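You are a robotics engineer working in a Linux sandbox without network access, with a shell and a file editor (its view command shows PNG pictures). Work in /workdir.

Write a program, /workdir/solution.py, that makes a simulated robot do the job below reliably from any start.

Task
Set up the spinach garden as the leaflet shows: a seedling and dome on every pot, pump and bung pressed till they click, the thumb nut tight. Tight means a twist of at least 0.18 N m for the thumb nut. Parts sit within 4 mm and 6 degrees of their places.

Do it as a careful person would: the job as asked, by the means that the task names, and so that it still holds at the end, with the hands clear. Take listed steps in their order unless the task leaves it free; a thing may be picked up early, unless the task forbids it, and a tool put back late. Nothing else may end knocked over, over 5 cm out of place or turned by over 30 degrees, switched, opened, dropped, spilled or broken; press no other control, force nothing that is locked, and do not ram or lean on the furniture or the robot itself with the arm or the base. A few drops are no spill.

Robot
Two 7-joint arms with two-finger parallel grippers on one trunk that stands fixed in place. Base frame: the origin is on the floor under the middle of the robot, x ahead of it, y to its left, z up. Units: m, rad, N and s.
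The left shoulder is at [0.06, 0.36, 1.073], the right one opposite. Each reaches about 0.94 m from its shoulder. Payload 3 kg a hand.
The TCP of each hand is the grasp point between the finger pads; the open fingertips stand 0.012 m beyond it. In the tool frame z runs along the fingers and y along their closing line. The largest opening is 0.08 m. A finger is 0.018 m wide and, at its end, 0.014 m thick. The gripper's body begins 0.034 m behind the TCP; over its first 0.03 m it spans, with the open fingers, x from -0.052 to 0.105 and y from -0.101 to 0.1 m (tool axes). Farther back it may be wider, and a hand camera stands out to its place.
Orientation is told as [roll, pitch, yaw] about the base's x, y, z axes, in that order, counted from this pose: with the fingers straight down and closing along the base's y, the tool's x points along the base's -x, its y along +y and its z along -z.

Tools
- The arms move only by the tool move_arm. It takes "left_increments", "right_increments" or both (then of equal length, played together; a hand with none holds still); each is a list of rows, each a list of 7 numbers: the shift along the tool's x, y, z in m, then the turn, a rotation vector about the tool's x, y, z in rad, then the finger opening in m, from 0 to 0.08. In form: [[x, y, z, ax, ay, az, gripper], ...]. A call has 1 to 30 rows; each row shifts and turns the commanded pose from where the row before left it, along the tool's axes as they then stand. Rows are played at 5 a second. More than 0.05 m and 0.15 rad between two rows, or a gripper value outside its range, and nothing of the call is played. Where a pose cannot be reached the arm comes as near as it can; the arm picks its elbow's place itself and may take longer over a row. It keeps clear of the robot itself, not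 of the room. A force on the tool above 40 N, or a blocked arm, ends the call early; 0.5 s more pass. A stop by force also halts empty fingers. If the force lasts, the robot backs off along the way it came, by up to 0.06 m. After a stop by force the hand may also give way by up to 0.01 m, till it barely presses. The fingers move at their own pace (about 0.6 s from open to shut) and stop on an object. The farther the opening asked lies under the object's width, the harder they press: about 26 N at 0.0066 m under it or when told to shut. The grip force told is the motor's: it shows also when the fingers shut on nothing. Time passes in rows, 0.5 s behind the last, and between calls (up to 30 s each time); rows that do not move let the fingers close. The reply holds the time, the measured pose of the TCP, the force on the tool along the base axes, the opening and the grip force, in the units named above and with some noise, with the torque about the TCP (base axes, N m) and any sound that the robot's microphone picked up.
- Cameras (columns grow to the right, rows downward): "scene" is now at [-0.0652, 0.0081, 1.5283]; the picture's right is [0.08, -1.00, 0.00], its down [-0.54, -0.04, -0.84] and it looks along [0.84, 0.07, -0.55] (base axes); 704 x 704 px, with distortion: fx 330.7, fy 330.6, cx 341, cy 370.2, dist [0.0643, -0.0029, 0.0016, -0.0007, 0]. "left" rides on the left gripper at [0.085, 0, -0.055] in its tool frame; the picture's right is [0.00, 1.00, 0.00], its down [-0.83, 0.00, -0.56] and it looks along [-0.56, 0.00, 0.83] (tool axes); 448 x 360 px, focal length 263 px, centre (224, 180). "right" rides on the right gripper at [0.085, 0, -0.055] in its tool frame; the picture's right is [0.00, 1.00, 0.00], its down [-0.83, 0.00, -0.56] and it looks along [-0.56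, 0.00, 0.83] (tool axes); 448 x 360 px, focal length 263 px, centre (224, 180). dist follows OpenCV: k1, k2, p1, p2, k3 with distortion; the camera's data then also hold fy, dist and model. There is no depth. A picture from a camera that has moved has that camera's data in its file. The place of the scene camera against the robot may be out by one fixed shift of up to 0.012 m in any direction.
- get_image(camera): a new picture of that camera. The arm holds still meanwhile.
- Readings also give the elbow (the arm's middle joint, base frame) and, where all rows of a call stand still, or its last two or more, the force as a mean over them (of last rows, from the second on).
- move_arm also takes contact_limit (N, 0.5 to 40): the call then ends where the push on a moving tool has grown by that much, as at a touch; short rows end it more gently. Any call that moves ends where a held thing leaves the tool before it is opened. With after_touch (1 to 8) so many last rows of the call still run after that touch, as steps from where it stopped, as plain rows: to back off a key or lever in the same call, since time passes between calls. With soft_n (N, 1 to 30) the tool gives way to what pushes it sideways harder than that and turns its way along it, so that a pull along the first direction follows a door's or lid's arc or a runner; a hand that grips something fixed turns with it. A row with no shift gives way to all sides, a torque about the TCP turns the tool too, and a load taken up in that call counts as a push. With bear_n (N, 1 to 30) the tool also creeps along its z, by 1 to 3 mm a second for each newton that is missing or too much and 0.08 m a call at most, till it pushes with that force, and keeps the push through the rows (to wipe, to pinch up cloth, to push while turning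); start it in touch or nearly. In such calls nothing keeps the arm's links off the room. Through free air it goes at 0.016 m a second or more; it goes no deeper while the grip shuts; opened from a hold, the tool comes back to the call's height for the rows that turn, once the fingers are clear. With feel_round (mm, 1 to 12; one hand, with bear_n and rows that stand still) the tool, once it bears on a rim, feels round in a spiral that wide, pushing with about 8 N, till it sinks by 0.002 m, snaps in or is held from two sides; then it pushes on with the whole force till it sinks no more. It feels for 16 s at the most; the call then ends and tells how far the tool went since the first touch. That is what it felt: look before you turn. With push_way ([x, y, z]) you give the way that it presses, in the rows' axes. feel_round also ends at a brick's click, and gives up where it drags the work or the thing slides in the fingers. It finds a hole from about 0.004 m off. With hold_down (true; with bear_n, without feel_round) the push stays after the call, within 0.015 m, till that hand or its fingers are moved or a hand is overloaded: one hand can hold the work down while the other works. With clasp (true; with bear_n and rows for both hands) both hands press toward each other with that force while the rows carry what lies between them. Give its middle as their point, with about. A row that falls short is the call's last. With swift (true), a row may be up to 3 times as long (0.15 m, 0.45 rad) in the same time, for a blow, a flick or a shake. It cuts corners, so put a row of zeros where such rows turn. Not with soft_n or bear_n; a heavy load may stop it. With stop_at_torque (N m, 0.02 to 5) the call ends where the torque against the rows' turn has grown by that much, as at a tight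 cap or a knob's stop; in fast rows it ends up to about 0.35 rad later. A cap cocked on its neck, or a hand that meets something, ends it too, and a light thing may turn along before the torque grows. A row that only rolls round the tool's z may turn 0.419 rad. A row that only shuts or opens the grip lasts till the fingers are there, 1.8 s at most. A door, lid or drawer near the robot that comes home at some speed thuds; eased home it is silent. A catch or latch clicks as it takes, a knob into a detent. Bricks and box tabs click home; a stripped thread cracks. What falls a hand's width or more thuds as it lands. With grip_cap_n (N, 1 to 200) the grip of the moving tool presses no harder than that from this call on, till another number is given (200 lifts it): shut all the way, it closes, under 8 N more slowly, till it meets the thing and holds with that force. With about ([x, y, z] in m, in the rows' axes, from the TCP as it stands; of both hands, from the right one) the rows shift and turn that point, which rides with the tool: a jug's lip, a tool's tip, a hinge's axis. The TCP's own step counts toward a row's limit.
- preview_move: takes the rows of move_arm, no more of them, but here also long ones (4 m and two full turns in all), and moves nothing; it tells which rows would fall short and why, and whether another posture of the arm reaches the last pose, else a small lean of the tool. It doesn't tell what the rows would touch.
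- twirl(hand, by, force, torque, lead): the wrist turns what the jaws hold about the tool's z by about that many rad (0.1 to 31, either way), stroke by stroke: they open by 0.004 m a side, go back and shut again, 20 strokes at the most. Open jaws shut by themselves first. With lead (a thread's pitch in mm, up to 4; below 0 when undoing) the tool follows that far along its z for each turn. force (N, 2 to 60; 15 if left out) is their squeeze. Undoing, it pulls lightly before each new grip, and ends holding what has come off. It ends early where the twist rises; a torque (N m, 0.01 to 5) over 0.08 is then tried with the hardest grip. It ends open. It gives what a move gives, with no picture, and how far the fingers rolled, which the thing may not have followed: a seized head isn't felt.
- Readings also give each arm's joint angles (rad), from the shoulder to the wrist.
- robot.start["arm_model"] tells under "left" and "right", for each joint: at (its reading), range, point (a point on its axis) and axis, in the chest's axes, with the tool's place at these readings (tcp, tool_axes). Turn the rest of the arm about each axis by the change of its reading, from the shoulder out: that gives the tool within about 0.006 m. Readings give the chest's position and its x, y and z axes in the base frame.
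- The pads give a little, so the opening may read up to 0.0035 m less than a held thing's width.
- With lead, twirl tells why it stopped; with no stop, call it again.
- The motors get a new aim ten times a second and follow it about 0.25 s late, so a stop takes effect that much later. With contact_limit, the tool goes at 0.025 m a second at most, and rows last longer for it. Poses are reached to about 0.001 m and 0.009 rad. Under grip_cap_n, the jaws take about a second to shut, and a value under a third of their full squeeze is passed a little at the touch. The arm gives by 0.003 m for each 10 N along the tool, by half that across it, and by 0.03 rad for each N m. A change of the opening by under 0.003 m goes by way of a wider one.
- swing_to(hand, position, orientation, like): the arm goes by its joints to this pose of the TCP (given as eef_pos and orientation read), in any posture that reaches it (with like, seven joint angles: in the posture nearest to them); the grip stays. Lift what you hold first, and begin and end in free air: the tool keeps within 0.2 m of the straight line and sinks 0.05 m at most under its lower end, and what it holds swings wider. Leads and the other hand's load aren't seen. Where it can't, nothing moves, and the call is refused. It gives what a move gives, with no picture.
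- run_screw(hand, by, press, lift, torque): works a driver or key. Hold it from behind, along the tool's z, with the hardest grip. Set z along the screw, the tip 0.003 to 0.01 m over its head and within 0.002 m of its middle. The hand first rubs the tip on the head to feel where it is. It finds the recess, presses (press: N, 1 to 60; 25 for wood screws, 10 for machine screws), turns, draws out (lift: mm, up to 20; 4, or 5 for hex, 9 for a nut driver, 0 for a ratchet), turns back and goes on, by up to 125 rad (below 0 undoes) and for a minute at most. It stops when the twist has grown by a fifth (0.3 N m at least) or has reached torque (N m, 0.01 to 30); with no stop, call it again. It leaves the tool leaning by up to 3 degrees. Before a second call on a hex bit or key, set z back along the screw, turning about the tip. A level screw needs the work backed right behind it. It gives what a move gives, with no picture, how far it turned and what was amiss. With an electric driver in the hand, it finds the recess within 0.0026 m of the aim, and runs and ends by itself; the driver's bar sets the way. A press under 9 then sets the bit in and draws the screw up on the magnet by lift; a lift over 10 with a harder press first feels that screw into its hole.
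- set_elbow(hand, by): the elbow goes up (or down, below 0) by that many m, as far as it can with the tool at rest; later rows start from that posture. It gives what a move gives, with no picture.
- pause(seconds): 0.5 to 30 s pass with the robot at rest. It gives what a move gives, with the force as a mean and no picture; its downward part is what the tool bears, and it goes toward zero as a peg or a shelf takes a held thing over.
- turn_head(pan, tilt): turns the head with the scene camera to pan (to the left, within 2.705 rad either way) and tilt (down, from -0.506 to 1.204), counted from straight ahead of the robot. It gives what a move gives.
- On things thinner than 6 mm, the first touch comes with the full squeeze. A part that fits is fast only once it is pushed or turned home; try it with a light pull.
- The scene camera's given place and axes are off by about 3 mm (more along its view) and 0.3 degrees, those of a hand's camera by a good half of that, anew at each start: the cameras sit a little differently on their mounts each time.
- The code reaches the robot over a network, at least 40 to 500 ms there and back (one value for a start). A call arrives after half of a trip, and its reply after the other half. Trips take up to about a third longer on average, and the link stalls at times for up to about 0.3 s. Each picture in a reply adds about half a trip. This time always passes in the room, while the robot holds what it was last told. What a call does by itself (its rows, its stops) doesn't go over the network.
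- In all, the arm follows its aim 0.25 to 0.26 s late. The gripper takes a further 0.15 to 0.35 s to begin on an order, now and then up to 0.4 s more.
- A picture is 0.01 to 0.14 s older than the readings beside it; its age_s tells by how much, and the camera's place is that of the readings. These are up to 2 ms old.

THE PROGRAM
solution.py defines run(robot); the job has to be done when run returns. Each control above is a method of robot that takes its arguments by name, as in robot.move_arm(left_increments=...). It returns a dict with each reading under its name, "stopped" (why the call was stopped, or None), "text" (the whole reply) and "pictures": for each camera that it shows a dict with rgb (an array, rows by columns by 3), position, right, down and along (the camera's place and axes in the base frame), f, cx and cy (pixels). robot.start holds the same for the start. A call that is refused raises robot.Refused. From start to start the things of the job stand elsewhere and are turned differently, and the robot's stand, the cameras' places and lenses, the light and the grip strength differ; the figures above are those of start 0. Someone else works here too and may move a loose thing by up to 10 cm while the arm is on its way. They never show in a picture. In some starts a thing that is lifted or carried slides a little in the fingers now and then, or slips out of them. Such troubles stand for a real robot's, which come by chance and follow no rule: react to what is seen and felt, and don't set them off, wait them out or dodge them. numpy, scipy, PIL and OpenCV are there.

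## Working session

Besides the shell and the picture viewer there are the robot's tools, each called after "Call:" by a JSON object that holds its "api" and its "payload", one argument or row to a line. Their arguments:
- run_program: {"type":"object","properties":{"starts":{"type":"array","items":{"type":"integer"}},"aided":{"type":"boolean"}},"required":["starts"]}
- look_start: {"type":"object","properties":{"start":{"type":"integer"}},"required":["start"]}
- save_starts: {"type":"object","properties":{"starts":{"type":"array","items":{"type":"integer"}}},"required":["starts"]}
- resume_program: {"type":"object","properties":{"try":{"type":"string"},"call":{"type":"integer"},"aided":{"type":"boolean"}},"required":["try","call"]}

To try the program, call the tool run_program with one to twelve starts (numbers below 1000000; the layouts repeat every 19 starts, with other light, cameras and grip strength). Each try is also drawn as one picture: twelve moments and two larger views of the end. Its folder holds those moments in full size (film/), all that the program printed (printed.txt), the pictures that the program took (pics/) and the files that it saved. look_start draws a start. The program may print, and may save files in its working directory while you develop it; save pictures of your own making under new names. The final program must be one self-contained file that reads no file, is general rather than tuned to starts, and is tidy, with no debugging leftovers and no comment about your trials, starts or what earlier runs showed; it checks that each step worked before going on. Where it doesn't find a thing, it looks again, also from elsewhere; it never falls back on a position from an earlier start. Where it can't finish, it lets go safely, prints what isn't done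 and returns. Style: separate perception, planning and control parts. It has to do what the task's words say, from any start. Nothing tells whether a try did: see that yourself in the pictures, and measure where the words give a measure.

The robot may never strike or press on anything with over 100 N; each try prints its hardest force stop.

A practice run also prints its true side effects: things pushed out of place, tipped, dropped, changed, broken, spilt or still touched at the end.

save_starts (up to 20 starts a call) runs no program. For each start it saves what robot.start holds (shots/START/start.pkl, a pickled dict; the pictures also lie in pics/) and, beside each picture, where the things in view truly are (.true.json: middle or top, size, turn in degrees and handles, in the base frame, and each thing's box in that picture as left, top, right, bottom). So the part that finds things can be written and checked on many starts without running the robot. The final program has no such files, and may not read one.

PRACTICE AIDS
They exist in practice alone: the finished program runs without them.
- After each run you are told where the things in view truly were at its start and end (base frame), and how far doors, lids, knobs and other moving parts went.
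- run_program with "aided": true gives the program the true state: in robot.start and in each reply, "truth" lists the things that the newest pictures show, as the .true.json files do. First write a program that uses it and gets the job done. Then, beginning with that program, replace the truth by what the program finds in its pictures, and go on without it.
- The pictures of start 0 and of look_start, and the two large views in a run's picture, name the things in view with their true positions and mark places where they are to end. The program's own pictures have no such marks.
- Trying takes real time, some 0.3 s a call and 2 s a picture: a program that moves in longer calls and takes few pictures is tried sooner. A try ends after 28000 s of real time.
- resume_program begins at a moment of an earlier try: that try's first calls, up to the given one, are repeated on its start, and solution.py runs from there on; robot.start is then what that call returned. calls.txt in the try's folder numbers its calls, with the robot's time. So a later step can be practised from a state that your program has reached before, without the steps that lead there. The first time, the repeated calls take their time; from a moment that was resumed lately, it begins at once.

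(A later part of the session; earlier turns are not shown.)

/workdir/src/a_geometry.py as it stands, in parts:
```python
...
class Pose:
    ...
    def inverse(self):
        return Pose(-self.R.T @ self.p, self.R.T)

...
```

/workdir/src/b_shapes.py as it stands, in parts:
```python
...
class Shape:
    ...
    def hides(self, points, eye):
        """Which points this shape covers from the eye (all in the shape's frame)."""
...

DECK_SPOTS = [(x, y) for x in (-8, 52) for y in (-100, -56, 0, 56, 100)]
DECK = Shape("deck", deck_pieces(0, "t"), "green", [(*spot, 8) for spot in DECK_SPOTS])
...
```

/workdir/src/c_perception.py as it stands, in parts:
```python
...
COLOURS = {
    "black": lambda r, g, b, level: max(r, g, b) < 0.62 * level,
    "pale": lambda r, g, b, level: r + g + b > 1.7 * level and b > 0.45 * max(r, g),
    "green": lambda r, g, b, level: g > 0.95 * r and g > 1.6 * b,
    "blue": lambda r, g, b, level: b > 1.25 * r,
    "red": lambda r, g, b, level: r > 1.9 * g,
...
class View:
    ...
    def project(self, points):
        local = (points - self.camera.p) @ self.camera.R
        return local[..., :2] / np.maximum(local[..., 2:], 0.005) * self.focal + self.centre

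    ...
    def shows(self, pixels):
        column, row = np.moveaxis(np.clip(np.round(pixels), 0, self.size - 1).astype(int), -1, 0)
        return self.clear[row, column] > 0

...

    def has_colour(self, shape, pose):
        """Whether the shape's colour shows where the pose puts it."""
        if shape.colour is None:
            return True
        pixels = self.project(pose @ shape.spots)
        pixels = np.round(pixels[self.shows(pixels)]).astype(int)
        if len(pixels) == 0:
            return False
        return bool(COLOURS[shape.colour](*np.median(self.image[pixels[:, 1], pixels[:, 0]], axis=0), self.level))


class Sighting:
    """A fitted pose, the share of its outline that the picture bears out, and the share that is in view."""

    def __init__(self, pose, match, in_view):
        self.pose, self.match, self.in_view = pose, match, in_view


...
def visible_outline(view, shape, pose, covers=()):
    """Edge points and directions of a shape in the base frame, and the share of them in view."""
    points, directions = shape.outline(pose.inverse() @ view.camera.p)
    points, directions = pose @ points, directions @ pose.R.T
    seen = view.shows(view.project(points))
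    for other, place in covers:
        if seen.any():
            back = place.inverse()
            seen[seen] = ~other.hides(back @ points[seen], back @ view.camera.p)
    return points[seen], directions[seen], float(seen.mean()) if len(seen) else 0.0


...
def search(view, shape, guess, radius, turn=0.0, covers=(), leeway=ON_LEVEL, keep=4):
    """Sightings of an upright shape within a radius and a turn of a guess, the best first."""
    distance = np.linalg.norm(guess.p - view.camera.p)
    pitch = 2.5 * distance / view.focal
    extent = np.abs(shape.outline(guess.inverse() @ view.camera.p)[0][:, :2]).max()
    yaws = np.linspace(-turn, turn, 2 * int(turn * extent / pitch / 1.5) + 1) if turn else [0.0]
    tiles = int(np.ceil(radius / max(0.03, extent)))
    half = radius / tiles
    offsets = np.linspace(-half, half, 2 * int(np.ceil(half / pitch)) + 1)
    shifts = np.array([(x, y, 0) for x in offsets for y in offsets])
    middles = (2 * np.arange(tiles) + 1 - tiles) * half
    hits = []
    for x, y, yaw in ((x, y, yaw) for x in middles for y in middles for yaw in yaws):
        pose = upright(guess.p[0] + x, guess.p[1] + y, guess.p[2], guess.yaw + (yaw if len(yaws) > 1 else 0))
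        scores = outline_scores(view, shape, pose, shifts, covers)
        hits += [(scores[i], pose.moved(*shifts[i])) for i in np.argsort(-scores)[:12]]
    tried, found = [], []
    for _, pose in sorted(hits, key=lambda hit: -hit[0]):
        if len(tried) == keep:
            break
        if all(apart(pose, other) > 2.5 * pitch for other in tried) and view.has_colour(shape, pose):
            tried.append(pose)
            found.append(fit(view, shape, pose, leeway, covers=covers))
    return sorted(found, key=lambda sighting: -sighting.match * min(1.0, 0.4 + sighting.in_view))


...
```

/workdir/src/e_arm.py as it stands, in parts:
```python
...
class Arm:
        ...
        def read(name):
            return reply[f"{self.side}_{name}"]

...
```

```bash
cd /workdir && cat src/d_planning.py src/e_arm.py
```

```text
# =============================================================================
# Planning
# =============================================================================

TABLE = 0.74
SHOULDERS = {"left": np.array([0.06, 0.36, 1.073]), "right": np.array([0.06, -0.36, 1.073])}
EASY_STRETCH = 0.70
CARRY_HEIGHT = 0.18     # of the TCP over the table: a held part then passes over all but the post
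TIP = 12 * MM           # from the TCP to the fingertips


def stretch(side, tool):
    """How far the wrist is from the shoulder when the tool has this pose."""
    to_shoulder = SHOULDERS[side] - tool @ (0, 0, -0.207)
    across = to_shoulder - (to_shoulder @ tool.R[:, 2]) * tool.R[:, 2]
    return float(np.linalg.norm(to_shoulder - 0.088 * across / np.linalg.norm(across)))


def lean_to_reach(side, point, yaw, least=0.0, most=0.5):
    """The smallest lean ahead with which the arm reaches a point at ease."""
    for lean in np.arange(least, most, 0.025):
        if stretch(side, tool_pose(point, yaw, lean)) <= EASY_STRETCH:
            return float(lean)
    return most


def viewpoint(side, target, distance, yaw=0.0, lean=0.0):
    """Tool pose from which the hand camera has a point in its middle; leaning more if reach asks for it."""
    while True:
        camera = tool_pose((0, 0, 0), yaw, lean) @ CAMERA
        tool = tool_pose(np.asarray(target) - distance * camera.R[:, 2] - camera.p, yaw, lean)
        if yaw != 0 or lean > 0.5 or stretch(side, tool) <= EASY_STRETCH:
            return tool
        lean += 0.05


class Handling:
    """How a kind of part is held and set in. Lengths are given in mm.

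    point: where the TCP goes, in the part's frame; width: the part's width there;
    yaw, lean: of the tool against the part; top: height that open fingers must clear;
    entry: how far over its seat the part first meets the rim of its place;
    play: how far off it may be there and still go in.
    """

    def __init__(self, side, point, width, yaw, lean, top, entry, play):
        self.side, self.yaw, self.lean = side, yaw, lean
        self.point = np.array(point) * MM
        self.width, self.top, self.entry, self.play = width * MM, top * MM, entry * MM, play * MM
        self.opening = self.width + 14 * MM

    def grasp(self, part):
        """Tool pose that takes hold of the part where it stands."""
        point, yaw = part @ self.point, part.yaw + self.yaw
        lean = lean_to_reach(self.side, point, yaw, self.lean, 0.45) if self.yaw == 0 else 0.0
        return tool_pose(point, yaw, lean)

    def gripped(self, tool, part):
        """The part's pose in the tool frame once the pads have centred and squared it."""
        grip = tool.inverse() @ part
        across = grip.R @ rotation(z=self.yaw) @ (0, 1, 0)
        R = rotation(*np.cross(across, (0, 1, 0))) @ grip.R
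        return Pose((grip @ self.point) * (1, 0, 1) - R @ self.point, R)


HANDLING = {
    PUMP: Handling("right", (0, 0, 43.5), 9.8, 0, 0, 44, 8, 1.2),
    DECK: Handling("left", (*DECK_HANDLE, 22), 11.4, -QUARTER, 0, 28, 10, 1.0),
    BUNG: Handling("right", (0, 0, 22), 33.4, 0, 0.15, 19, 8, 0.6),
    STICK: Handling("right", (0, 0, 64.5), 18.4, 0, 0.15, 66, 50.5, 0.8),
    POT: Handling("right", (0, 0, 48.7), 34.4, QUARTER, 0, 45, 32, 2.0),
    SEEDLING: Handling("right", (0, 0, 55.5), 24, QUARTER, 0, 70, 42, 2.0),
    DOME: Handling("right", (0, 0, 40), 44.2, QUARTER, 0, 50, 19, 2.0),
    POST: Handling("right", (0, 0, 174), 17.5, 0, 0.3, 205, 72, 0.6),
    LAMP: Handling("left", (46, 0, 16), 32.1, 0, 0.1, 18, 16.5, 0.5),
    NUT: Handling("right", (0, 0, 17), 28.8, 0, 0, 16, 10, 0.6),
}

# Heights of the seats in the tank's frame, in mm.
PUMP_SEAT, DECK_SEAT, POST_SEAT = 8, LEDGE_HEIGHT, 4
BUNG_SEAT, STICK_SEAT, POT_SEAT = DECK_TOP - 7.8, DECK_TOP - 50.5, DECK_TOP - 32.2
SEEDLING_SEAT, DOME_SEAT, LAMP_SEAT = POT_SEAT + 3, POT_SEAT + 35.1, POST_SEAT + 175.4


class Step:
    """One part of the leaflet: its shape, which one of its kind, and its seat in the tank's frame."""

    def __init__(self, shape, place, height, number=0):
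        self.shape, self.number, self.handling = shape, number, HANDLING[shape]
        self.seat = upright(place[0] * MM, place[1] * MM, height * MM)
        self.name = shape.name + (f" {number + 1}" if len(TRAY_PLACES.get(shape, ())) > 1 else "")


def leaflet_steps():
    steps = [Step(PUMP, CRADLE, PUMP_SEAT), Step(DECK, (0, 0), DECK_SEAT),
             Step(STICK, STICK_HOLE, STICK_SEAT), Step(BUNG, BUNG_HOLE, BUNG_SEAT)]
    for shape, height in ((POT, POT_SEAT), (SEEDLING, SEEDLING_SEAT), (DOME, DOME_SEAT)):
        steps += [Step(shape, hole, height, number) for number, hole in enumerate(POT_HOLES)]
    return steps + [Step(POST, SOCKET, POST_SEAT), Step(LAMP, (SOCKET[0] - LAMP_HOLE[0], 0), LAMP_SEAT),
                    Step(NUT, SOCKET, LAMP_SEAT + 18)]


def work_place(tray, deck):
    """Where the tank is worked on: square, between tray and mat, and within reach of both hands."""
    tray_edge, mat_edge = (tray @ (0.03, 0.137, 0))[1], (deck @ (-0.05, -0.135, 0))[1]
    y = min((tray_edge + mat_edge) / 2, tray_edge + 0.150)
    return upright(tray.p[0] + 0.03, y, tray.p[2] - TRAY_LEVEL, (tray.yaw + deck.yaw) / 4)


def spiral(pitch, count):
    """Level offsets round a middle, ring by ring."""
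    rings = [[(0.0, 0.0)]] + [[(k * pitch * np.cos(a), k * pitch * np.sin(a))
                               for a in np.linspace(0, 2 * np.pi, 6 * k, endpoint=False)] for k in (1, 2, 3)]
    return [offset for offsets in rings for offset in offsets][:count]


# =============================================================================
# Control: one arm
# =============================================================================

def rows_between(start, goal, opening, step):
    """Rows of move_arm for a straight way from one tool pose to another."""
    shift, turn = goal.p - start.p, rotation_vector(start.R.T @ goal.R)
    count = int(max(1, np.ceil(np.linalg.norm(shift) / step), np.ceil(np.linalg.norm(turn) / 0.14)))
    return [[*map(float, (start.R @ rotation(*(turn * k / count))).T @ shift / count),
             *map(float, turn / count), float(opening)] for k in range(count)]


class Arm:
    """An arm with its gripper and its hand camera."""

    def __init__(self, robot, side):
        self.robot, self.side = robot, side
        self.opening = WIDE_OPEN
        self.mount = Pose()
        self.clicked = False
        self.note(robot.start)

    def note(self, reply):
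        def read(name):
            return reply[f"{self.side}_{name}"]

        self.pose = Pose(read("eef_pos"), Rotation.from_euler("xyz", read("orientation")).as_matrix() @ FINGERS_DOWN)
        self.width, self.force = read("gripper_width"), np.array(reply.get(f"{self.side}_mean force", read("wrist_force")))
        self.stopped, self.text = reply.get("stopped"), reply.get("text", "")
        for sound in re.findall("snap|click|pop", str(reply.get("heard"))):
            self.clicked = sound != "pop"

    def play(self, rows, **options):
        for first in range(0, len(rows), 30):
            self.note(self.robot.move_arm(**{f"{self.side}_increments": rows[first:first + 30]}, **options))
            if self.stopped:
                break

    def still(self, count):
        return [[0.0] * 6 + [float(self.opening)]] * count

    def rows_through(self, goals, step):
        starts = [self.pose, *goals]
        return [row for start, goal in zip(starts, goals) for row in rows_between(start, goal, self.opening, step)]

    def move(self, *goals, opening=None, step=0.04, rest=0):
        """Goes through free air by way of the given poses."""
        if opening is not None:
            self.opening = min(opening, WIDE_OPEN)
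        self.play(self.rows_through(goals, step) + self.still(rest))
        if self.stopped or np.linalg.norm(self.pose.p - goals[-1].p) > 0.008:
            raise Trouble(f"the {self.side} arm did not get where it was sent ({self.stopped or 'out of reach'})")

    def settle(self, goal, point, tolerance):
        """Goes to a pose near by, and corrects till a point of the tool is within a level tolerance."""
        self.move(goal, step=0.02, rest=2)
        for _ in range(5):
            if np.hypot(*(self.pose @ point - goal @ point)[:2]) <= tolerance:
                break
            self.move(goal, rest=2)

    def descend(self, *legs, limit=3.0):
        """Goes straight down leg by leg, each a height and a row length; True if it touched something."""
        at, rows = self.pose, []
        for height, step in legs:
            if height < at.p[2]:
                rows += rows_between(at, at.at_height(height), self.opening, step)
                at = at.at_height(height)
        self.stopped = None
        self.play(rows, contact_limit=limit)
        return bool(self.stopped)

    def bear(self, force, rows=6, **options):
        """Pushes straight down with a force."""
        self.play(self.still(rows), bear_n=force, push_way=[float(v) for v in -self.pose.R[2]], **options)

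    def set_fingers(self, opening, **options):
        self.opening = min(opening, WIDE_OPEN)
        self.play(self.still(1), **options)

    def look(self):
        return View(self.robot.get_image(camera=self.side)["pictures"][self.side], self.width, self.mount)
```

```bash
cd /workdir && cat src/f_job.py build.py dev/hooks.py; ls dev; cat dev/log.sh; cat dev/show.py; cat dev/load.py; cat dev/run*.py
```

```text
# =============================================================================
# Control: the job
# =============================================================================

class Job:
    """What is known of the table, and the steps of the work."""

    def __init__(self, robot):
        self.robot = robot
        self.arms = {side: Arm(robot, side) for side in SHOULDERS}
        self.tank = self.tray = self.deck = self.lamp = None
        self.fitted = []
        self.grip = None

    def survey(self):
        views = {}
        for side, arm in self.arms.items():
            picture = self.robot.start["pictures"][side]
            arm.mount = mount_from_fingers(picture, arm.width)
            views[side] = View(picture, arm.width, arm.mount)
        self.deck = search(views["left"], DECK, upright(0.72, 0.3, TABLE + DECK_LEVEL), 0.18, 0.35)[0].pose
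        self.tank = search(views["left"], TANK, upright(0.8, 0, TABLE), 0.18, 0.6)[0].pose
        self.tray = search(views["right"], TRAY, upright(0.66, -0.3, TABLE + TRAY_LEVEL), 0.15, 0.3)[0].pose
        self.lamp = (self.deck @ upright(0.152, 0)).at_height(TABLE + LAMP_LEVEL)

    def covers(self):
        return [(step.shape, self.tank @ pose) for step, pose in self.fitted if step.shape is not DECK]

    def has(self, shape):
        return any(step.shape is shape for step, _ in self.fitted)

    def locate(self, view, shape, guess, covers=()):
        for radius, turn in ((0.006, 0.03), (0.11, 0.4)):
            found = search(view, shape, guess, radius, 0 if shape.is_round else turn, covers)
            if found and found[0].match > 0.6:
                return found[0].pose
        raise Trouble(f"the {shape.name} is not to be seen")

    def update_tank(self, view, covers=()):
        before = self.tank
        self.tank = self.locate(view, GARDEN if self.has(DECK) else TANK, self.tank, self.covers() + list(covers))
        return apart(before, self.tank)

    def pull_tank(self):
        arm, goal = self.arms["left"], work_place(self.tray, self.deck)

        def hook(tank, x, z, lean):
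            return tool_pose(tank @ (x, 0, z), tank.yaw, lean)

        for _ in range(4):
            lean = lean_to_reach("left", self.tank @ (-0.04, 0, 0.07), self.tank.yaw)
            arm.move(hook(self.tank, -0.04, 0.125, lean), opening=WIDE_OPEN)
            if self.update_tank(arm.look()) < 0.005:
                break
        arm.move(hook(self.tank, -0.04, 0.095, lean))
        if arm.descend((self.tank.p[2] + 0.068, 0.004)):
            raise Trouble("the fingers met something over the tank")
        way = [upright(*(self.tank.p + share * (goal.p - self.tank.p)), self.tank.yaw + turn * wrap(goal.yaw - self.tank.yaw))
               for share, turn in ((0, 0), (0.5, 0.8), (1, 1))]
        arm.move(*[hook(tank, -0.054, 0.068, lean) for tank in way], step=0.012)
        arm.move(hook(goal, -0.04, 0.068, lean), hook(goal, -0.04, 0.125, lean), viewpoint("left", goal @ (0, 0, 0.076), 0.24))
        self.tank = goal
        self.update_tank(arm.look())
        arm.move(tool_pose((self.deck.p[0] - 0.05, self.deck.p[1], TABLE + 0.22), -QUARTER))

    def source(self, step):
        if step.shape in TRAY_PLACES:
            return self.tray @ upright(*np.array(TRAY_PLACES[step.shape][step.number]) * MM)
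        return self.deck if step.shape is DECK else self.lamp

    def travel(self, arm, goal, opening=None):
        """Goes up, across and down to a pose, keeping to the front of the tray, away from the post."""
        height = max(TABLE + CARRY_HEIGHT, arm.pose.p[2], goal.p[2])
        start, end = (pose.at_height(max(height, pose.p[2])) for pose in (arm.pose, goal))
        way = [start, end, goal]
        if arm.side == "right" and not self.has(POST) and apart(start, end) > 0.03:
            lanes = []
            for pose in (start, end):
                x, y, _ = self.tray.inverse() @ pose.p
                lanes.append(Pose(self.tray @ (min(x, 0.125), y, pose.p[2] - self.tray.p[2]), pose.R))
            way[1:1] = lanes
        arm.move(*way, opening=opening, rest=2)

    def pick(self, step):
        how, shape = step.handling, step.shape
        arm, part = self.arms[how.side], self.source(step)
        for _ in range(3):
            hover = how.grasp(part).at_height(part.p[2] + max(how.top, 0.045) + TIP + 0.02)
            self.travel(arm, hover, WIDE_OPEN if shape in (DECK, LAMP) else how.opening)
            before, part = part, self.locate(arm.look(), shape, part)
            if apart(before, part) < 0.01:
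                break
        grasp = how.grasp(part)
        arm.opening = how.opening
        arm.settle(grasp.at_height(part.p[2] + how.top + TIP + 0.004), (0, 0, 0), 0.7 * MM)
        if arm.descend((grasp.p[2], 0.004)) and arm.pose.p[2] > grasp.p[2] + 0.002:
            raise Trouble(f"the fingers met something at the {step.name}")
        arm.set_fingers(0.0)
        if not -4.5 * MM < arm.width - how.width < 2 * MM:
            raise Trouble(f"the {step.name} is not in the fingers")
        self.grip = how.gripped(arm.pose, part)
        self.check_grip(arm.look(), step)
        arm.move(arm.pose.moved(z=0.04), step=0.01)

    def check_grip(self, view, step):
        leeway = np.array([0.004, 0.001, 0.004, 0.02, 0.1, 0.05])
        seen = fit(view, step.shape, view.tool @ self.grip, leeway, view.tool)
        known = view.tool @ self.grip
        print("    in hand", step.name, np.round(view.tool.R.T @ (seen.pose @ step.handling.point - known @ step.handling.point) * 1000, 1), np.round(np.degrees(view.tool.R.T @ rotation_vector(seen.pose.R @ known.R.T)), 1))
        return known

    def aligned(self, step, seat, height):
        """Tool pose that holds the part a height over its seat."""
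        return seat.moved(z=height) @ self.grip.inverse()

    def place(self, step):
        how = step.handling
        arm = self.arms[how.side]
        self.travel(arm, self.aligned(step, self.tank @ step.seat, 0.08 if step.shape is PUMP else how.entry + 0.02))
        view = arm.look()
        held = self.check_grip(view, step)
        if step.shape not in (DECK, LAMP):
            self.update_tank(view, [(step.shape, held)])
        seat = self.tank @ step.seat
        for x, y in spiral(how.play, 7):
            goal = self.aligned(step, seat.moved(x, y), how.entry + 0.004)
            arm.settle(goal, self.grip.p, max(0.35 * MM, 0.5 * how.play))
            floor = goal.p[2] - how.entry - 0.004
            arm.descend((floor + how.entry - 0.004, MM), (floor + 0.004, 3 * MM), (floor - 0.005, MM))
            gap = arm.pose.p[2] - floor
            print("gap", step.name, round(gap * 1000, 1))
            if gap < how.entry - 2.5 * MM:
                break
            arm.move(arm.pose.moved(z=0.006))
        if step.shape in (PUMP, BUNG):
            arm.descend((floor - 0.012, MM), limit=15)
            print("gap", step.name, round((arm.pose.p[2] - floor) * 1000, 1))
        self.check_grip(arm.look(), step)
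        arm.set_fingers(how.opening)
        arm.move(arm.pose.at_height(seat.p[2] + how.top + TIP + 0.03), step=0.02)
        view = arm.look()
        seen = fit(view, step.shape, seat, ANY_WAY, covers=self.covers())
        print("seen", step.name, np.round((seen.pose.p - seat.p) * 1000, 1), round(np.degrees(seen.pose.tilt), 1), round(seen.match, 2))
        self.fitted.append((step, step.seat))
        if how.side == "left":
            self.travel(arm, tool_pose((self.deck.p[0] - 0.05, self.deck.p[1], TABLE + 0.22)))
        elif step.shape in (PUMP, POST):
            self.travel(arm, tool_pose((self.tray.p[0], self.tray.p[1], TABLE + 0.25)))

    def work(self):
        self.survey()
        self.pull_tank()
        for step in leaflet_steps():
            self.pick(step)
            self.place(step)


def run(robot):
    Job(robot).work()
"""build.py [dev [runner=run0] [state=runs/..json] [stop=name]]"""
import glob,sys,json
src=''.join(open(f).read().rstrip('\n')+'\n\n\n' for f in sorted(glob.glob('/workdir/src/*.py'))).rstrip('\n')+'\n'
if 'dev' in sys.argv:
    a=dict(x.split('=') for x in sys.argv[2:])
    st=json.load(open(a['state'])) if 'state' in a else None
    src+=open('/workdir/dev/hooks.py').read()+f"STATE={st!r}\nSTOP={a.get('stop')!r}\n"+open(f"/workdir/dev/{a.get('runner','run0')}.py").read()
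    if st: print('resume at call',st['calls'])
compile(src,'solution.py','exec'); open('/workdir/solution.py','w').write(src); print(len(src.split('\n')),'lines')

# ============================ DEV HOOKS (never in the final file) ============================
import json as _json, time as _time, pickle as _pickle, traceback as _tb
np.set_printoptions(suppress=True, linewidth=200)
_S = dict(calls=0, views=0, robot=None)
def _fmt(p): return f"{np.round(p.p*1000,1)} y{np.degrees(p.yaw):.1f} t{np.degrees(p.tilt):.1f}"
class _Robot:
    def __init__(s, r): s._r = r; s.start = r.start; s.Refused = r.Refused
    def __getattr__(s, n):
        f = getattr(s._r, n)
        def g(**k):
            r = f(**k); _S['calls'] += 1
            if n == 'get_image':
                _S['pic'] = r['pictures'][k['camera']]; _S['cam'] = k['camera']; return r
            h = k.get('hand') or ('left' if 'left_increments' in k else 'right')
            o = {a: (np.round(b, 2).tolist() if a == 'push_way' else b) for a, b in k.items() if 'incr' not in a and a != 'hand'}
            nrows = len(k.get(h + '_increments', []))
            extra = [l for l in r['text'].split('\n') if not l.startswith(('time:', 'left_', 'right_', 'chest', 'head', 'left joints', 'right joints')) and l.strip()]
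            print(f"  #{_S['calls']} t{r['time']} {h[0]} {n if n!='move_arm' else nrows} {o or ''} p{np.round(np.array(r[h+'_eef_pos'])*1000,1).tolist()} o{r[h+'_orientation']} F{r.get(h+'_mean force', r[h+'_wrist_force'])} M{r[h+'_moment']} w{r[h+'_gripper_width']*1000:.1f}/{r[h+'_gripper_force']} ey{r[h+'_elbow'][1]:.2f}", extra or '')
            return r
        return g
_look = Arm.look
def _look2(self):
    v = _look(self); v.tag = f"v{_S['calls']:03d}{self.side[0]}"; v.items = {}
    d = {k: (x.tolist() if hasattr(x, 'tolist') else x) for k, x in _S['pic'].items() if k != 'rgb'}
    d.update(opening=self.width, mount=[self.mount.p.tolist(), self.mount.R.tolist()], reading=[self.pose.p.tolist(), self.pose.R.tolist()], fits=[])
    v.meta = d
    cv2.imwrite(v.tag + '.png', v.rgb[:, :, ::-1]); _json.dump(d, open(v.tag + '.json', 'w'))
    print(f"  #{_S['calls']} look {v.tag} tool-reading {np.round((v.tool.p-self.pose.p)*1000,2)} {np.round(rotation_vector(v.tool.R@self.pose.R.T)*1000,1)}")
    return v
Arm.look = _look2
def _log(kind, view, shape, guess, s):
    print(f"    {kind} {shape.name}: {_fmt(s.pose)} d{np.round((s.pose.p-guess.p)*1000,1)} m{s.match:.2f} v{s.in_view:.2f}")
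    if hasattr(view, 'meta'):
        view.meta['fits'].append([shape.name, s.pose.p.tolist(), s.pose.R.tolist(), s.match, kind, guess.p.tolist(), guess.R.tolist()])
        _json.dump(view.meta, open(view.tag + '.json', 'w'))
_fit, _search = fit, search
def fit(view, shape, pose, *a, **k):
    s = _fit(view, shape, pose, *a, **k)
    if not _S.get('in'): _log('fit', view, shape, pose, s)
    return s
def search(view, shape, guess, radius, *a, **k):
    _S['in'] = True; t = _time.process_time()
    try: S = _search(view, shape, guess, radius, *a, **k)
    finally: _S['in'] = False
    if S: _log(f'search r{radius*1000:.0f} {_time.process_time()-t:.1f}s', view, shape, guess, S[0])
    else: print('    search', shape.name, radius, 'nothing')
    return S
def _enc(o):
    if isinstance(o, Pose): return {'P': [o.p.tolist(), o.R.tolist()]}
    if isinstance(o, Step): return {'S': o.name}
    if isinstance(o, Shape): return {'H': o.name}
    if isinstance(o, (list, tuple)): return [_enc(x) for x in o]
    if isinstance(o, dict): return {'D': [[_enc(k), _enc(v)] for k, v in o.items()]}
    if isinstance(o, (np.floating, np.bool_)): return o.item()
    return o
def _dec(o, steps):
    if isinstance(o, list): return [_dec(x, steps) for x in o]
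    if isinstance(o, dict):
        if 'P' in o: return Pose(o['P'][0], np.array(o['P'][1]))
        if 'S' in o: return next(s for s in steps if s.name == o['S'])
        if 'H' in o: return next(s.shape for s in steps if s.shape.name == o['H'])
        return {_dec(k, steps): _dec(v, steps) for k, v in o['D']}
    return o
def _save(job, name):
    st = {k: _enc(v) for k, v in vars(job).items() if k not in ('robot', 'arms', 'steps')}
    st['arms'] = {h: [_enc(a.mount), a.opening] for h, a in job.arms.items()}; st['calls'] = _S['calls']
    _json.dump(st, open(f"state_{name.replace(' ', '')}.json", 'w')); print(f"== {name} (after call {_S['calls']})")
def _restore(job, st, steps):
    for k, v in st.items():
        if k == 'arms':
            for h, (m, o) in v.items(): job.arms[h].mount = _dec(m, steps); job.arms[h].opening = o
        elif k == 'calls': _S['calls'] = v
        else: setattr(job, k, _dec(v, steps))
eng.py
f1.py
f2.py
f3.py
f4.py
f5.py
f6.py
hooks.py
left.pkl
load.py
log.sh
right.pkl
run0.py
run1.py
run_p.py
run_settle.py
show.py
t1.py
t2.py
t3.py
t4.py
t5.py
#!/bin/bash
# log.sh RUN [width] : compact printed.txt
sed -e 's/"stopped in row \([0-9]*\)[^"]*as much as was asked[^"]*"/TOUCH\1/' -e "s/{'contact_limit': \([0-9.]*\)}/L\1/" -e 's/, / /g' -e 's/ ey[-0-9.]*//' -e 's/  */ /g' /workdir/runs/$1*/printed.txt | grep -v ' look v' | cut -c1-${2:-170}
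# show.py rundir cols scale tags...  -> tmp/a.png with the logged fits drawn
from load import *
import sys
run=sys.argv[1]; cols=int(sys.argv[2]); sc=float(sys.argv[3]); L=[]
SH={v.name:v for v in list(globals().values()) if isinstance(v,Shape)}
def loadv(f):
    d=pic(f); return d,View(d,d['opening'],Pose(d['mount'][0],np.array(d['mount'][1])))
if __name__=='__main__':
  fs=sorted(glob.glob(f'/workdir/runs/{run}*/v*.json'))
  for f in fs:
    n=int(os.path.basename(f)[1:-6]); ok=not sys.argv[4:]
    for a in sys.argv[4:]:
        lo,_,hi=a.partition('-'); ok|=int(lo)<=n<=int(hi or lo)
    if not ok: continue
    d,v=loadv(f[:-5]); last={}
    for x in d['fits']: last[x[0]]=x
    im=draw(v,[(SH[x[0]],Pose(x[1],np.array(x[2]))) for x in last.values() if x[0] in SH and not os.environ.get('RAW')],sc)
    cv2.putText(im,os.path.basename(f)[:-5],(3,12),0,.45,(0,255,255),1); L.append(im)
  grid(L,cols,'/workdir/tmp/a.png')
import glob,json,pickle,time,os
for _f in sorted(glob.glob('/workdir/src/*.py')): exec(compile(open(_f).read(),_f,'exec'))
np.set_printoptions(suppress=True,linewidth=200)
def pic(path):
    d=json.load(open(path+'.json')); d['rgb']=cv2.imread(path+'.png')[:,:,::-1].copy(); return d
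def mp(d): return Pose(d[:3],rotation(*d[3:]))
def draw(view,items,scale=1.5,gain=1.2):
    rgb=(255*(view.rgb/255.)**(1/gain)).astype(np.uint8)
    im=cv2.resize(rgb[:,:,::-1],None,fx=scale,fy=scale,interpolation=cv2.INTER_CUBIC)
    for sh,pose in items:
        P,_,_=visible_outline(view,sh,pose)
        for p in (view.project(P)+.5)*scale-.5: cv2.circle(im,tuple(int(a*16) for a in p),12,(255,0,255),-1,cv2.LINE_AA,4)
    return np.ascontiguousarray(im[::-1,::-1])
def grid(L,cols,out):
    L=list(L)
    while len(L)%cols: L.append(L[0]*0)
    cv2.imwrite(out,np.vstack([np.hstack(L[i:i+cols]) for i in range(0,len(L),cols)]))
def fmt(p): return f"{np.round(p.p*1000,1)} yaw {np.degrees(p.yaw):.1f} tilt {np.degrees(p.tilt):.1f}"
def run(robot):
    job = Job(_Robot(robot)); steps = leaflet_steps()
    try:
        if STATE: _restore(job, STATE, steps)
        else:
            job.survey(); job.pull_tank()
        for step in steps[len(job.fitted):]:
            _save(job, step.name)
            if step.name == STOP: break
            job.pick(step); job.place(step)
    except Exception: print(_tb.format_exc())
def run(robot):
    job = Job(_Robot(robot)); steps = leaflet_steps()
    TRAY_PLACES[DOME][3]=(154,-102)
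    try:
        if STATE: _restore(job, STATE, steps)
        else:
            job.survey(); job.pull_tank()
        for step in steps[len(job.fitted):]:
            _save(job, step.name)
            if step.name == STOP: break
            job.pick(step); job.place(step)
    except Exception: print(_tb.format_exc())
def run(robot):
    print({k:v for k,v in robot.start.items() if not k.startswith(('left','right','pictures','arm_model','text','chest'))})
    r=_Robot(robot); a=Arm(r,'right'); a.opening=0.0
    def dz(d,n=1): a.play(a.rows_through([a.pose.moved(z=d)],.02)+a.still(3))
    def pull():
        print('pull')
        for k in range(4): dz(.001)
        for k in range(4): dz(-.001)
    pull()
    print('press')
    for k in range(8): dz(-.001)
    for k in range(8): dz(.001)
    pull()
    a.set_fingers(.0135)
    a.play(a.still(3))
    a.set_fingers(0)
    pull()
def run(robot):
    r=_Robot(robot); a=Arm(r,'right')
    def err(g): print('      ERR',np.round((a.pose.p-g.p)*1000,1),np.round(rotation_vector(a.pose.R@g.R.T)*1000,1))
    cmd=a.pose
    import io,contextlib
    def q(f,*x,**k):
        with contextlib.redirect_stdout(io.StringIO()): return f(*x,**k)
    for g in (tool_pose((.62,-.1,.95),QUARTER),tool_pose((.62,-.1,.92),QUARTER),tool_pose((.621,-.1,.92),QUARTER),tool_pose((.66,.0,.92),0,.15),tool_pose((.66,.0,.90),0,.15),tool_pose((.66,.001,.90),0,.15)):
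        print('move'); q(a.play,rows_between(cmd,g,.08,.04)); cmd=g; err(g)
        for k in range(4): a.note(q(r.pause,seconds=.5)); err(g)
        print('still'); 
        for k in range(3): q(a.play,a.still(3)); err(g)
        a.note(q(r.pause,seconds=3)); err(g)
```

View /workdir/start0/pics/000_scene.png

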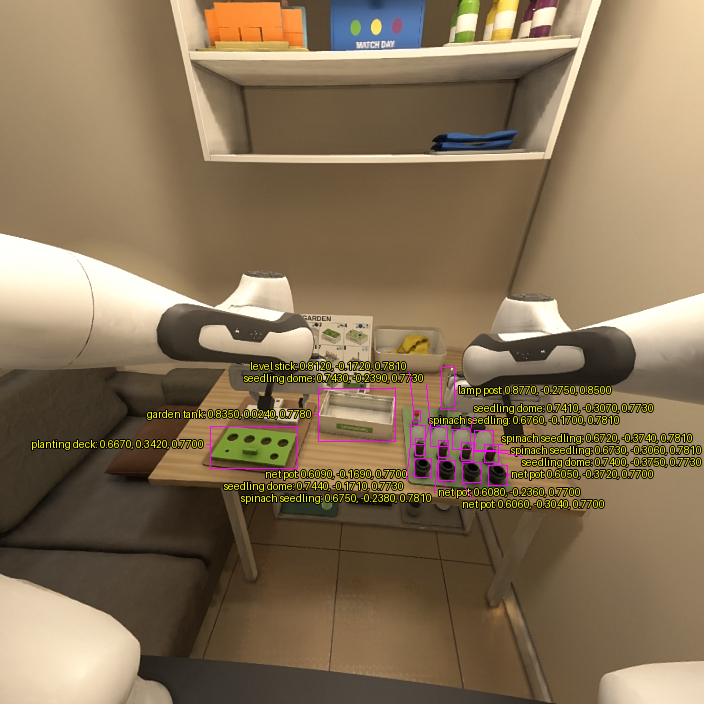

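```bash
cd /workdir && ls runs runs/012* | head -80; dev/log.sh 012 | tail -30; cat shots/0/pics/*scene*.true.json | head -c 3000
```

```text
runs:
002_start0
003_start0
004_start0
005_start0
006_start0
007_start0
008_start0
009_start0
010_start0
011_start0
012_start0

runs/012_start0:
calls.txt
film
film.png
pics
printed.txt
solution.py
state_dome4.json
v294r.json
v294r.png
v300r.json
v300r.png
v303r.json
v303r.png
== dome 4 (after call 292)
 #293 t547.7 r 18 p[758.0 -375.2 828.7] o[0.003 0.002 1.552] F[0.36 0.37 -0.13] M[-0.02 -0.01 0.02] w58.5/0.2 
 search r6 0.1s dome: [ 758.8 -375.6 748. ] y-1.0 t0.0 d[ 0.9 -0.1 -0. ] m0.91 v1.00
 #295 t549.7 r 3 p[758.2 -374.9 815.0] o[-0.004 0.0 1.56] F[0.22 0.05 -0.46] M[0.03 -0.02 0.03] w58.5/0.1 
 #296 t551.2 r 3 p[758.8 -376.3 813.1] o[0.007 0.002 1.55] F[-0.26 -0.35 -0.1] M[0.0 0.02 0.0] w58.5/0.0 
 #297 t552.6 r 3 p[759.0 -375.4 814.7] o[-0.004 0.0 1.55] F[-0.12 0.06 0.27] M[0.04 0.02 0.01] w58.5/0.0 
 #298 t554.9 r 7 L3.0 p[759.5 -375.6 788.5] o[-0.004 0.0 1.55] F[-0.3 -0.9 -0.7] M[0.0 0.02 -0.03] w58.5/0.1 
 #299 t556.9 r 1 p[759.4 -375.7 788.5] o[-0.004 0.0 1.55] F[-0.04 -0.12 0.07] M[-0.02 -0.01 0.0] w40.6/26.0 
 fit dome: [ 759.5 -371.9 747.3] y-1.2 t1.8 d[ 0. 3.6 -0.1] m0.59 v0.80
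 in hand dome 4 [-2.3 0. 0.1] [-0. -1.9 -0. ]
 #301 t559.3 r 5 p[759.3 -375.5 828.5] o[-0.004 0.0 1.55] F[0.0 -0.5 0.3] M[-0.02 0.0 0.01] w40.6/25.2 
 #302 t563.3 r 16 p[654.4 -65.6 897.9] o[-0.002 -0.007 1.548] F[-0.07 0.17 0.16] M[0.01 -0.05 -0.01] w40.6/25.6 
 fit dome: [654.5 -62.8 857.3] y-1.4 t0.3 d[0.1 2.5 0.2] m0.43 v0.80
 in hand dome 4 [-2.4 -0.3 -0.2] [-0.3 -0.1 0. ]
 search tank with its deck 0.006 nothing
 search r110 1.6s tank with its deck: [643.3 15. 740. ] y-8.7 t0.0 d[ 5.8 -4.4 -0. ] m0.32 v0.50
Traceback (most recent call last):
 File "solution.py" line 954 in run
 job.pick(step); job.place(step)
 ~~~~~~~~~^^^^^^
 File "solution.py" line 831 in place
 self.update_tank(view [(step.shape held)])
 ~~~~~~~~~~~~~~~~^^^^^^^^^^^^^^^^^^^^^^^^^^^^
 File "solution.py" line 749 in update_tank
 self.tank = self.locate(view GARDEN if self.has(DECK) else TANK self.tank self.covers() + list(covers))
 ~~~~~~~~~~~^^^^^^^^^^^^^^^^^^^^^^^^^^^^^^^^^^^^^^^^^^^^^^^^^^^^^^^^^^^^^^^^^^^^^^^^^^^^^^^^^^^
 File "solution.py" line 745 in locate
 raise Trouble(f"the {shape.name} is not to be seen")
<run_path>.Trouble: the tank with its deck is not to be seen

{"time_s": 0.0, "things": [{"name": "garden tank", "centre": [0.835, 0.024, 0.778], "size": [0.242, 0.174, 0.076], "yaw": -96.0, "tilt": 0, "foot_top_z": [0.74, 0.816], "box": [318, 388, 395, 441]}, {"name": "planting deck", "centre": [0.667, 0.342, 0.77], "size": [0.232, 0.134, 0.028], "yaw": -95.0, "tilt": 0, "foot_top_z": [0.756, 0.784], "box": [210, 426, 297, 468]}, {"name": "net pot", "centre": [0.609, -0.169, 0.77], "size": [0.047, 0.047, 0.045], "yaw": -91.0, "tilt": 0, "foot_top_z": [0.748, 0.793], "box": [414, 458, 431, 477]}, {"name": "spinach seedling", "centre": [0.676, -0.17, 0.781], "size": [0.024, 0.024, 0.066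], "yaw": -91.0, "tilt": 0, "foot_top_z": [0.748, 0.814], "box": [415, 438, 425, 455]}, {"name": "seedling dome", "centre": [0.744, -0.171, 0.773], "size": [0.044, 0.044, 0.05], "yaw": -91.0, "tilt": 0, "foot_top_z": [0.748, 0.798], "box": [410, 425, 425, 444]}, {"name": "net pot", "centre": [0.608, -0.236, 0.77], "size": [0.047, 0.047, 0.045], "yaw": -91.0, "tilt": 0, "foot_top_z": [0.748, 0.793], "box": [438, 460, 455, 480]}, {"name": "spinach seedling", "centre": [0.675, -0.238, 0.781], "size": [0.024, 0.024, 0.066], "yaw": -91.0, "tilt": 0, "foot_top_z": [0.748, 0.814], "box": [438, 440, 448, 457]}, {"name": "seedling dome", "centre": [0.743, -0.239, 0.773], "size": [0.044, 0.044, 0.05], "yaw": -91.0, "tilt": 0, "foot_top_z": [0.748, 0.798], "box": [430, 427, 447, 446]}, {"name": "net pot", "centre": [0.606, -0.304, 0.77], "size": [0.047, 0.047, 0.045], "yaw": -91.0, "tilt": 0, "foot_top_z": [0.748, 0.793], "box": [462, 462, 481, 482]}, {"name": "spinach seedling", "centre": [0.673, -0.306, 0.781], "size": [0.024, 0.024, 0.066], "yaw": -91.0, "tilt": 0, "foot_top_z": [0.748, 0.814], "box": [461, 442, 473, 460]}, {"name": "seedling dome", "centre": [0.741, -0.307, 0.773], "size": [0.044, 0.044, 0.05], "yaw": -91.0, "tilt": 0, "foot_top_z": [0.748, 0.798], "box": [452, 429, 470, 449]}, {"name": "net pot", "centre": [0.605, -0.372, 0.77], "size": [0.047, 0.047, 0.045], "yaw": -91.0, "tilt": 0, "foot_top_z": [0.748, 0.793], "box": [488, 465, 507, 485]}, {"name": "spinach seedling", "centre": [0.672, -0.374, 0.781], "size": [0.024, 0.024, 0.066], "yaw": -91.0, "tilt": 0, "foot_top_z": [0.748, 0.814], "box": [484, 444, 498, 462]}, {"name": "seedling dome", "centre": [0.74, -0.375, 0.773], "size": [0.044, 0.044, 0.05], "yaw": -91.0, "tilt": 0, "foot_top_z": [0.748, 0.798],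 "box": [474, 430, 493, 451]}, {"name": "level stick", "centre": [0.812, -0.172, 0.781], "size": [0.019, 0.019, 0.066], "yaw": -91.0, "tilt": 0, "foot_top_z": [0.748, 0.814], "box": [413, 410, 420, 421]}, {"name": "lamp post", "centre": [0.877, -0.275, 0.85], "size": [0.018, 0.018, 0.205], "yaw": -91.0, "tilt": 0, "foot_top_z": [0.748, 0.952], "box": [441, 367, 454, 409]}]}
```

```bash
cd /workdir && python3 - <<'E'
import re
p='src/c_perception.py'; s=open(p).read()
old=s[s.index("    def has_colour(self, shape, pose):"):s.index("class Sighting:")]
new='''    def uncovered(self, points, covers):
        """Which points lie in the picture, behind neither the fingers nor one of the covering shapes."""
        seen = self.shows(self.project(points))
        for other, place in covers:
            if seen.any():
                back = place.inverse()
                seen[seen] = ~other.hides(back @ points[seen], back @ self.camera.p)
        return seen

    def has_colour(self, shape, pose, covers=()):
        """Whether the shape's colour shows where the pose puts it."""
        if shape.colour is None:
            return True
        spots = pose @ shape.spots
        pixels = np.round(self.project(spots[self.uncovered(spots, covers)])).astype(int)
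        if len(pixels) == 0:
            return False
        return bool(COLOURS[shape.colour](*np.median(self.image[pixels[:, 1], pixels[:, 0]], axis=0), self.level))


'''
s=s.replace(old,new)
s=s.replace('''    seen = view.shows(view.project(points))
    for other, place in covers:
        if seen.any():
            back = place.inverse()
            seen[seen] = ~other.hides(back @ points[seen], back @ view.camera.p)
    return points[seen]''','''    seen = view.uncovered(points, covers)
    return points[seen]''')
s=s.replace("view.has_colour(shape, pose):","view.has_colour(shape, pose, covers):")
open(p,'w').write(s)
p='src/b_shapes.py'; s=open(p).read()
s=s.replace("DECK_SPOTS = [(x, y) for x in (-8, 52) for y in (-100, -56, 0, 56, 100)]","DECK_SPOTS = [(x, y) for x in (-58, -12, 55) for y in (-104, -52, 0, 52, 104)]")
open(p,'w').write(s)
E
python3 build.py dev runner=run1 state=runs/011_start0/state_dome4.json "stop=thumb nut"
```

```text
resume at call 292
961 lines
```

Call:
{"api": "resume_program", "payload": {
  "try": "011_start0",
  "call": 292
}}

```text
start 0: the program ran to its end; ended at 694 s after 90 calls; force stops 0; side effects: gd lamp on the floor; picture: runs/013_start0/film.png
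truly, at the start (base frame, m): garden tank middle [0.835, 0.024, 0.778], turned -96.0 degrees; planting deck middle [0.667, 0.342, 0.77], turned -95.0 degrees; net pot middle [0.609, -0.169, 0.77], turned -91.0 degrees; spinach seedling middle [0.676, -0.17, 0.781], turned -91.0 degrees; seedling dome middle [0.744, -0.171, 0.773], turned -91.0 degrees; net pot middle [0.608, -0.236, 0.77], turned -91.0 degrees; spinach seedling middle [0.675, -0.238, 0.781], turned -91.0 degrees; seedling dome middle [0.743, -0.239, 0.773], turned -91.0 degrees; net pot middle [0.606, -0.304, 0.77], turned -91.0 degrees; spinach seedling middle [0.673, -0.306, 0.781], turned -91.0 degrees; seedling dome middle [0.741, -0.307, 0.773], turned -91.0 degrees; net pot middle [0.605, -0.372, 0.77], turned -91.0 degrees; spinach seedling middle [0.672, -0.374, 0.781], turned -91.0 degrees; seedling dome middle [0.74, -0.375, 0.773], turned -91.0 degrees; level stick middle [0.812, -0.172, 0.781], turned -91.0 degrees; lamp post middle [0.877, -0.275, 0.85], turned -91.0 degrees
truly, at the end (base frame, m): garden tank middle [0.666, 0.008, 0.778], turned -100.0 degrees; planting deck middle [0.652, 0.01, 0.82], turned -100.0 degrees; net pot middle [0.658, -0.076, 0.804], turned -100.0 degrees; spinach seedling middle [0.659, -0.075, 0.819], turned -100.0 degrees; seedling dome middle [0.669, -0.021, 0.842], turned -102.0 degrees; net pot middle [0.668, -0.021, 0.804], turned -101.0 degrees; spinach seedling middle [0.668, -0.021, 0.819], turned -101.0 degrees; seedling dome middle [0.679, 0.034, 0.842], turned -100.0 degrees; net pot middle [0.677, 0.034, 0.804], turned -100.0 degrees; spinach seedling middle [0.678, 0.035, 0.819], turned -100.0 degrees; seedling dome middle [0.659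, -0.077, 0.842], turned -100.0 degrees; net pot middle [0.687, 0.09, 0.804], turned -115.0 degrees; spinach seedling middle [0.686, 0.09, 0.819], turned -109.0 degrees; seedling dome middle [0.687, 0.09, 0.842], turned -110.0 degrees; level stick middle [0.627, 0.09, 0.797], turned -77.0 degrees; lamp post middle [0.738, -0.004, 0.868], turned -100.0 degrees
 955.5] o[0.001, -0.155, -0.03] F[-0.32, 0.01, 0.32] M[0.01, -0.08, -0.01] w32.0/26.0 ey0.24 
  #370 t677.8 l 21 {'contact_limit': 3.0} p[702.5, 18.0, 955.4] o[0.0, -0.16, -0.028] F[-0.9, 1.3, 0.6] M[-0.02, -0.09, -0.01] w32.0/26.3 ey0.24 ["stopped in row 3 (left hand): the force on the tool changed by as much as was asked; the commanded pose now lies on the row's line, as far along as the tool got"]
gap lamp 20.4
  #371 t678.8 l 1  p[702.0, 18.3, 961.6] o[0.007, -0.152, -0.03] F[0.5, -0.5, -1.3] M[0.01, -0.04, 0.02] w32.0/25.8 ey0.24 
  #372 t680.3 l 3  p[701.5, 18.0, 955.6] o[-0.002, -0.155, -0.019] F[-0.1, 0.22, 0.05] M[0.0, -0.07, 0.02] w32.0/25.7 ey0.24 
  #373 t681.9 l 22 {'contact_limit': 3.0} p[702.1, 17.7, 955.5] o[-0.002, -0.155, -0.019] F[0.5, -0.5, 1.2] M[-0.02, -0.12, -0.01] w32.0/25.9 ey0.24 ["stopped in row 4 (left hand): the force on the tool changed by as much as was asked; the commanded pose now lies on the row's line, as far along as the tool got"]
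gap lamp 20.5
  #374 t682.9 l 1  p[701.8, 17.8, 961.6] o[-0.002, -0.155, -0.019] F[0.3, -0.2, -0.5] M[-0.01, -0.04, -0.03] w32.0/25.7 ey0.24 
  #375 t684.4 l 3  p[702.0, 18.0, 955.6] o[-0.002, -0.157, -0.028] F[-0.07, 0.15, -0.09] M[-0.01, -0.07, -0.02] w32.0/26.1 ey0.24 
  #376 t686.0 l 22 {'contact_limit': 3.0} p[702.3, 17.9, 955.6] o[-0.002, -0.157, -0.028] F[-0.7, 1.3, 0.2] M[0.0, -0.1, 0.01] w32.0/26.2 ey0.24 ["stopped in row 4 (left hand): the force on the tool changed by as much as was asked; the commanded pose now lies on the row's line, as far along as the tool got"]
gap lamp 20.6
  #377 t687.1 l 1  p[702.1, 18.2, 961.3] o[-0.002, -0.155, -0.028] F[-0.4, 0.9, -1.1] M[0.01, -0.02, -0.01] w32.0/26.2 ey0.24 
  #378 look v378l tool-reading [ 0.25 -0.16 -0.23] [ 0.6  0.2 -0.9]
    fit lamp: [657.3  19.9 944.6] y-2.1 t1.6 d[ 1.1  0.6 -0.8] m0.79 v0.40
    in hand lamp [-0.6  0.3 -0.4] [ 0.5 -1.6  0.4]
  #379 t689.1 l 1  p[702.1, 18.2, 961.2] o[-0.002, -0.155, -0.028] F[-0.09, -0.17, -0.54] M[0.03, -0.01, 0.02] w45.8/0.0 ey0.24 
  #380 t690.2 l 1  p[701.3, 18.3, 978.4] o[0.0, -0.155, -0.028] F[0.7, 0.3, -1.4] M[-0.03, 0.01, 0.0] w45.8/0.2 ey0.25 ['heard: thud, thud']
  #381 look v381l tool-reading [ 0.35 -0.49  1.18] [-1.2  0.1 -1.6]
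    fit lamp: [654.   15.4 923.9] y1.4 t3.7 d[-1.7 -4.2  4.5] m0.22 v0.61
seen lamp [-1.7 -4.2  4.5] 3.7 0.22
  #382 t694.2 l 13  p[615.3, 342.7, 960.8] o[0.0, 0.0, 0.005] F[-0.02, -0.4, -0.36] M[0.01, 0.03, 0.01] w45.8/0.0 ey0.35 
== thumb nut (after call 382)
```

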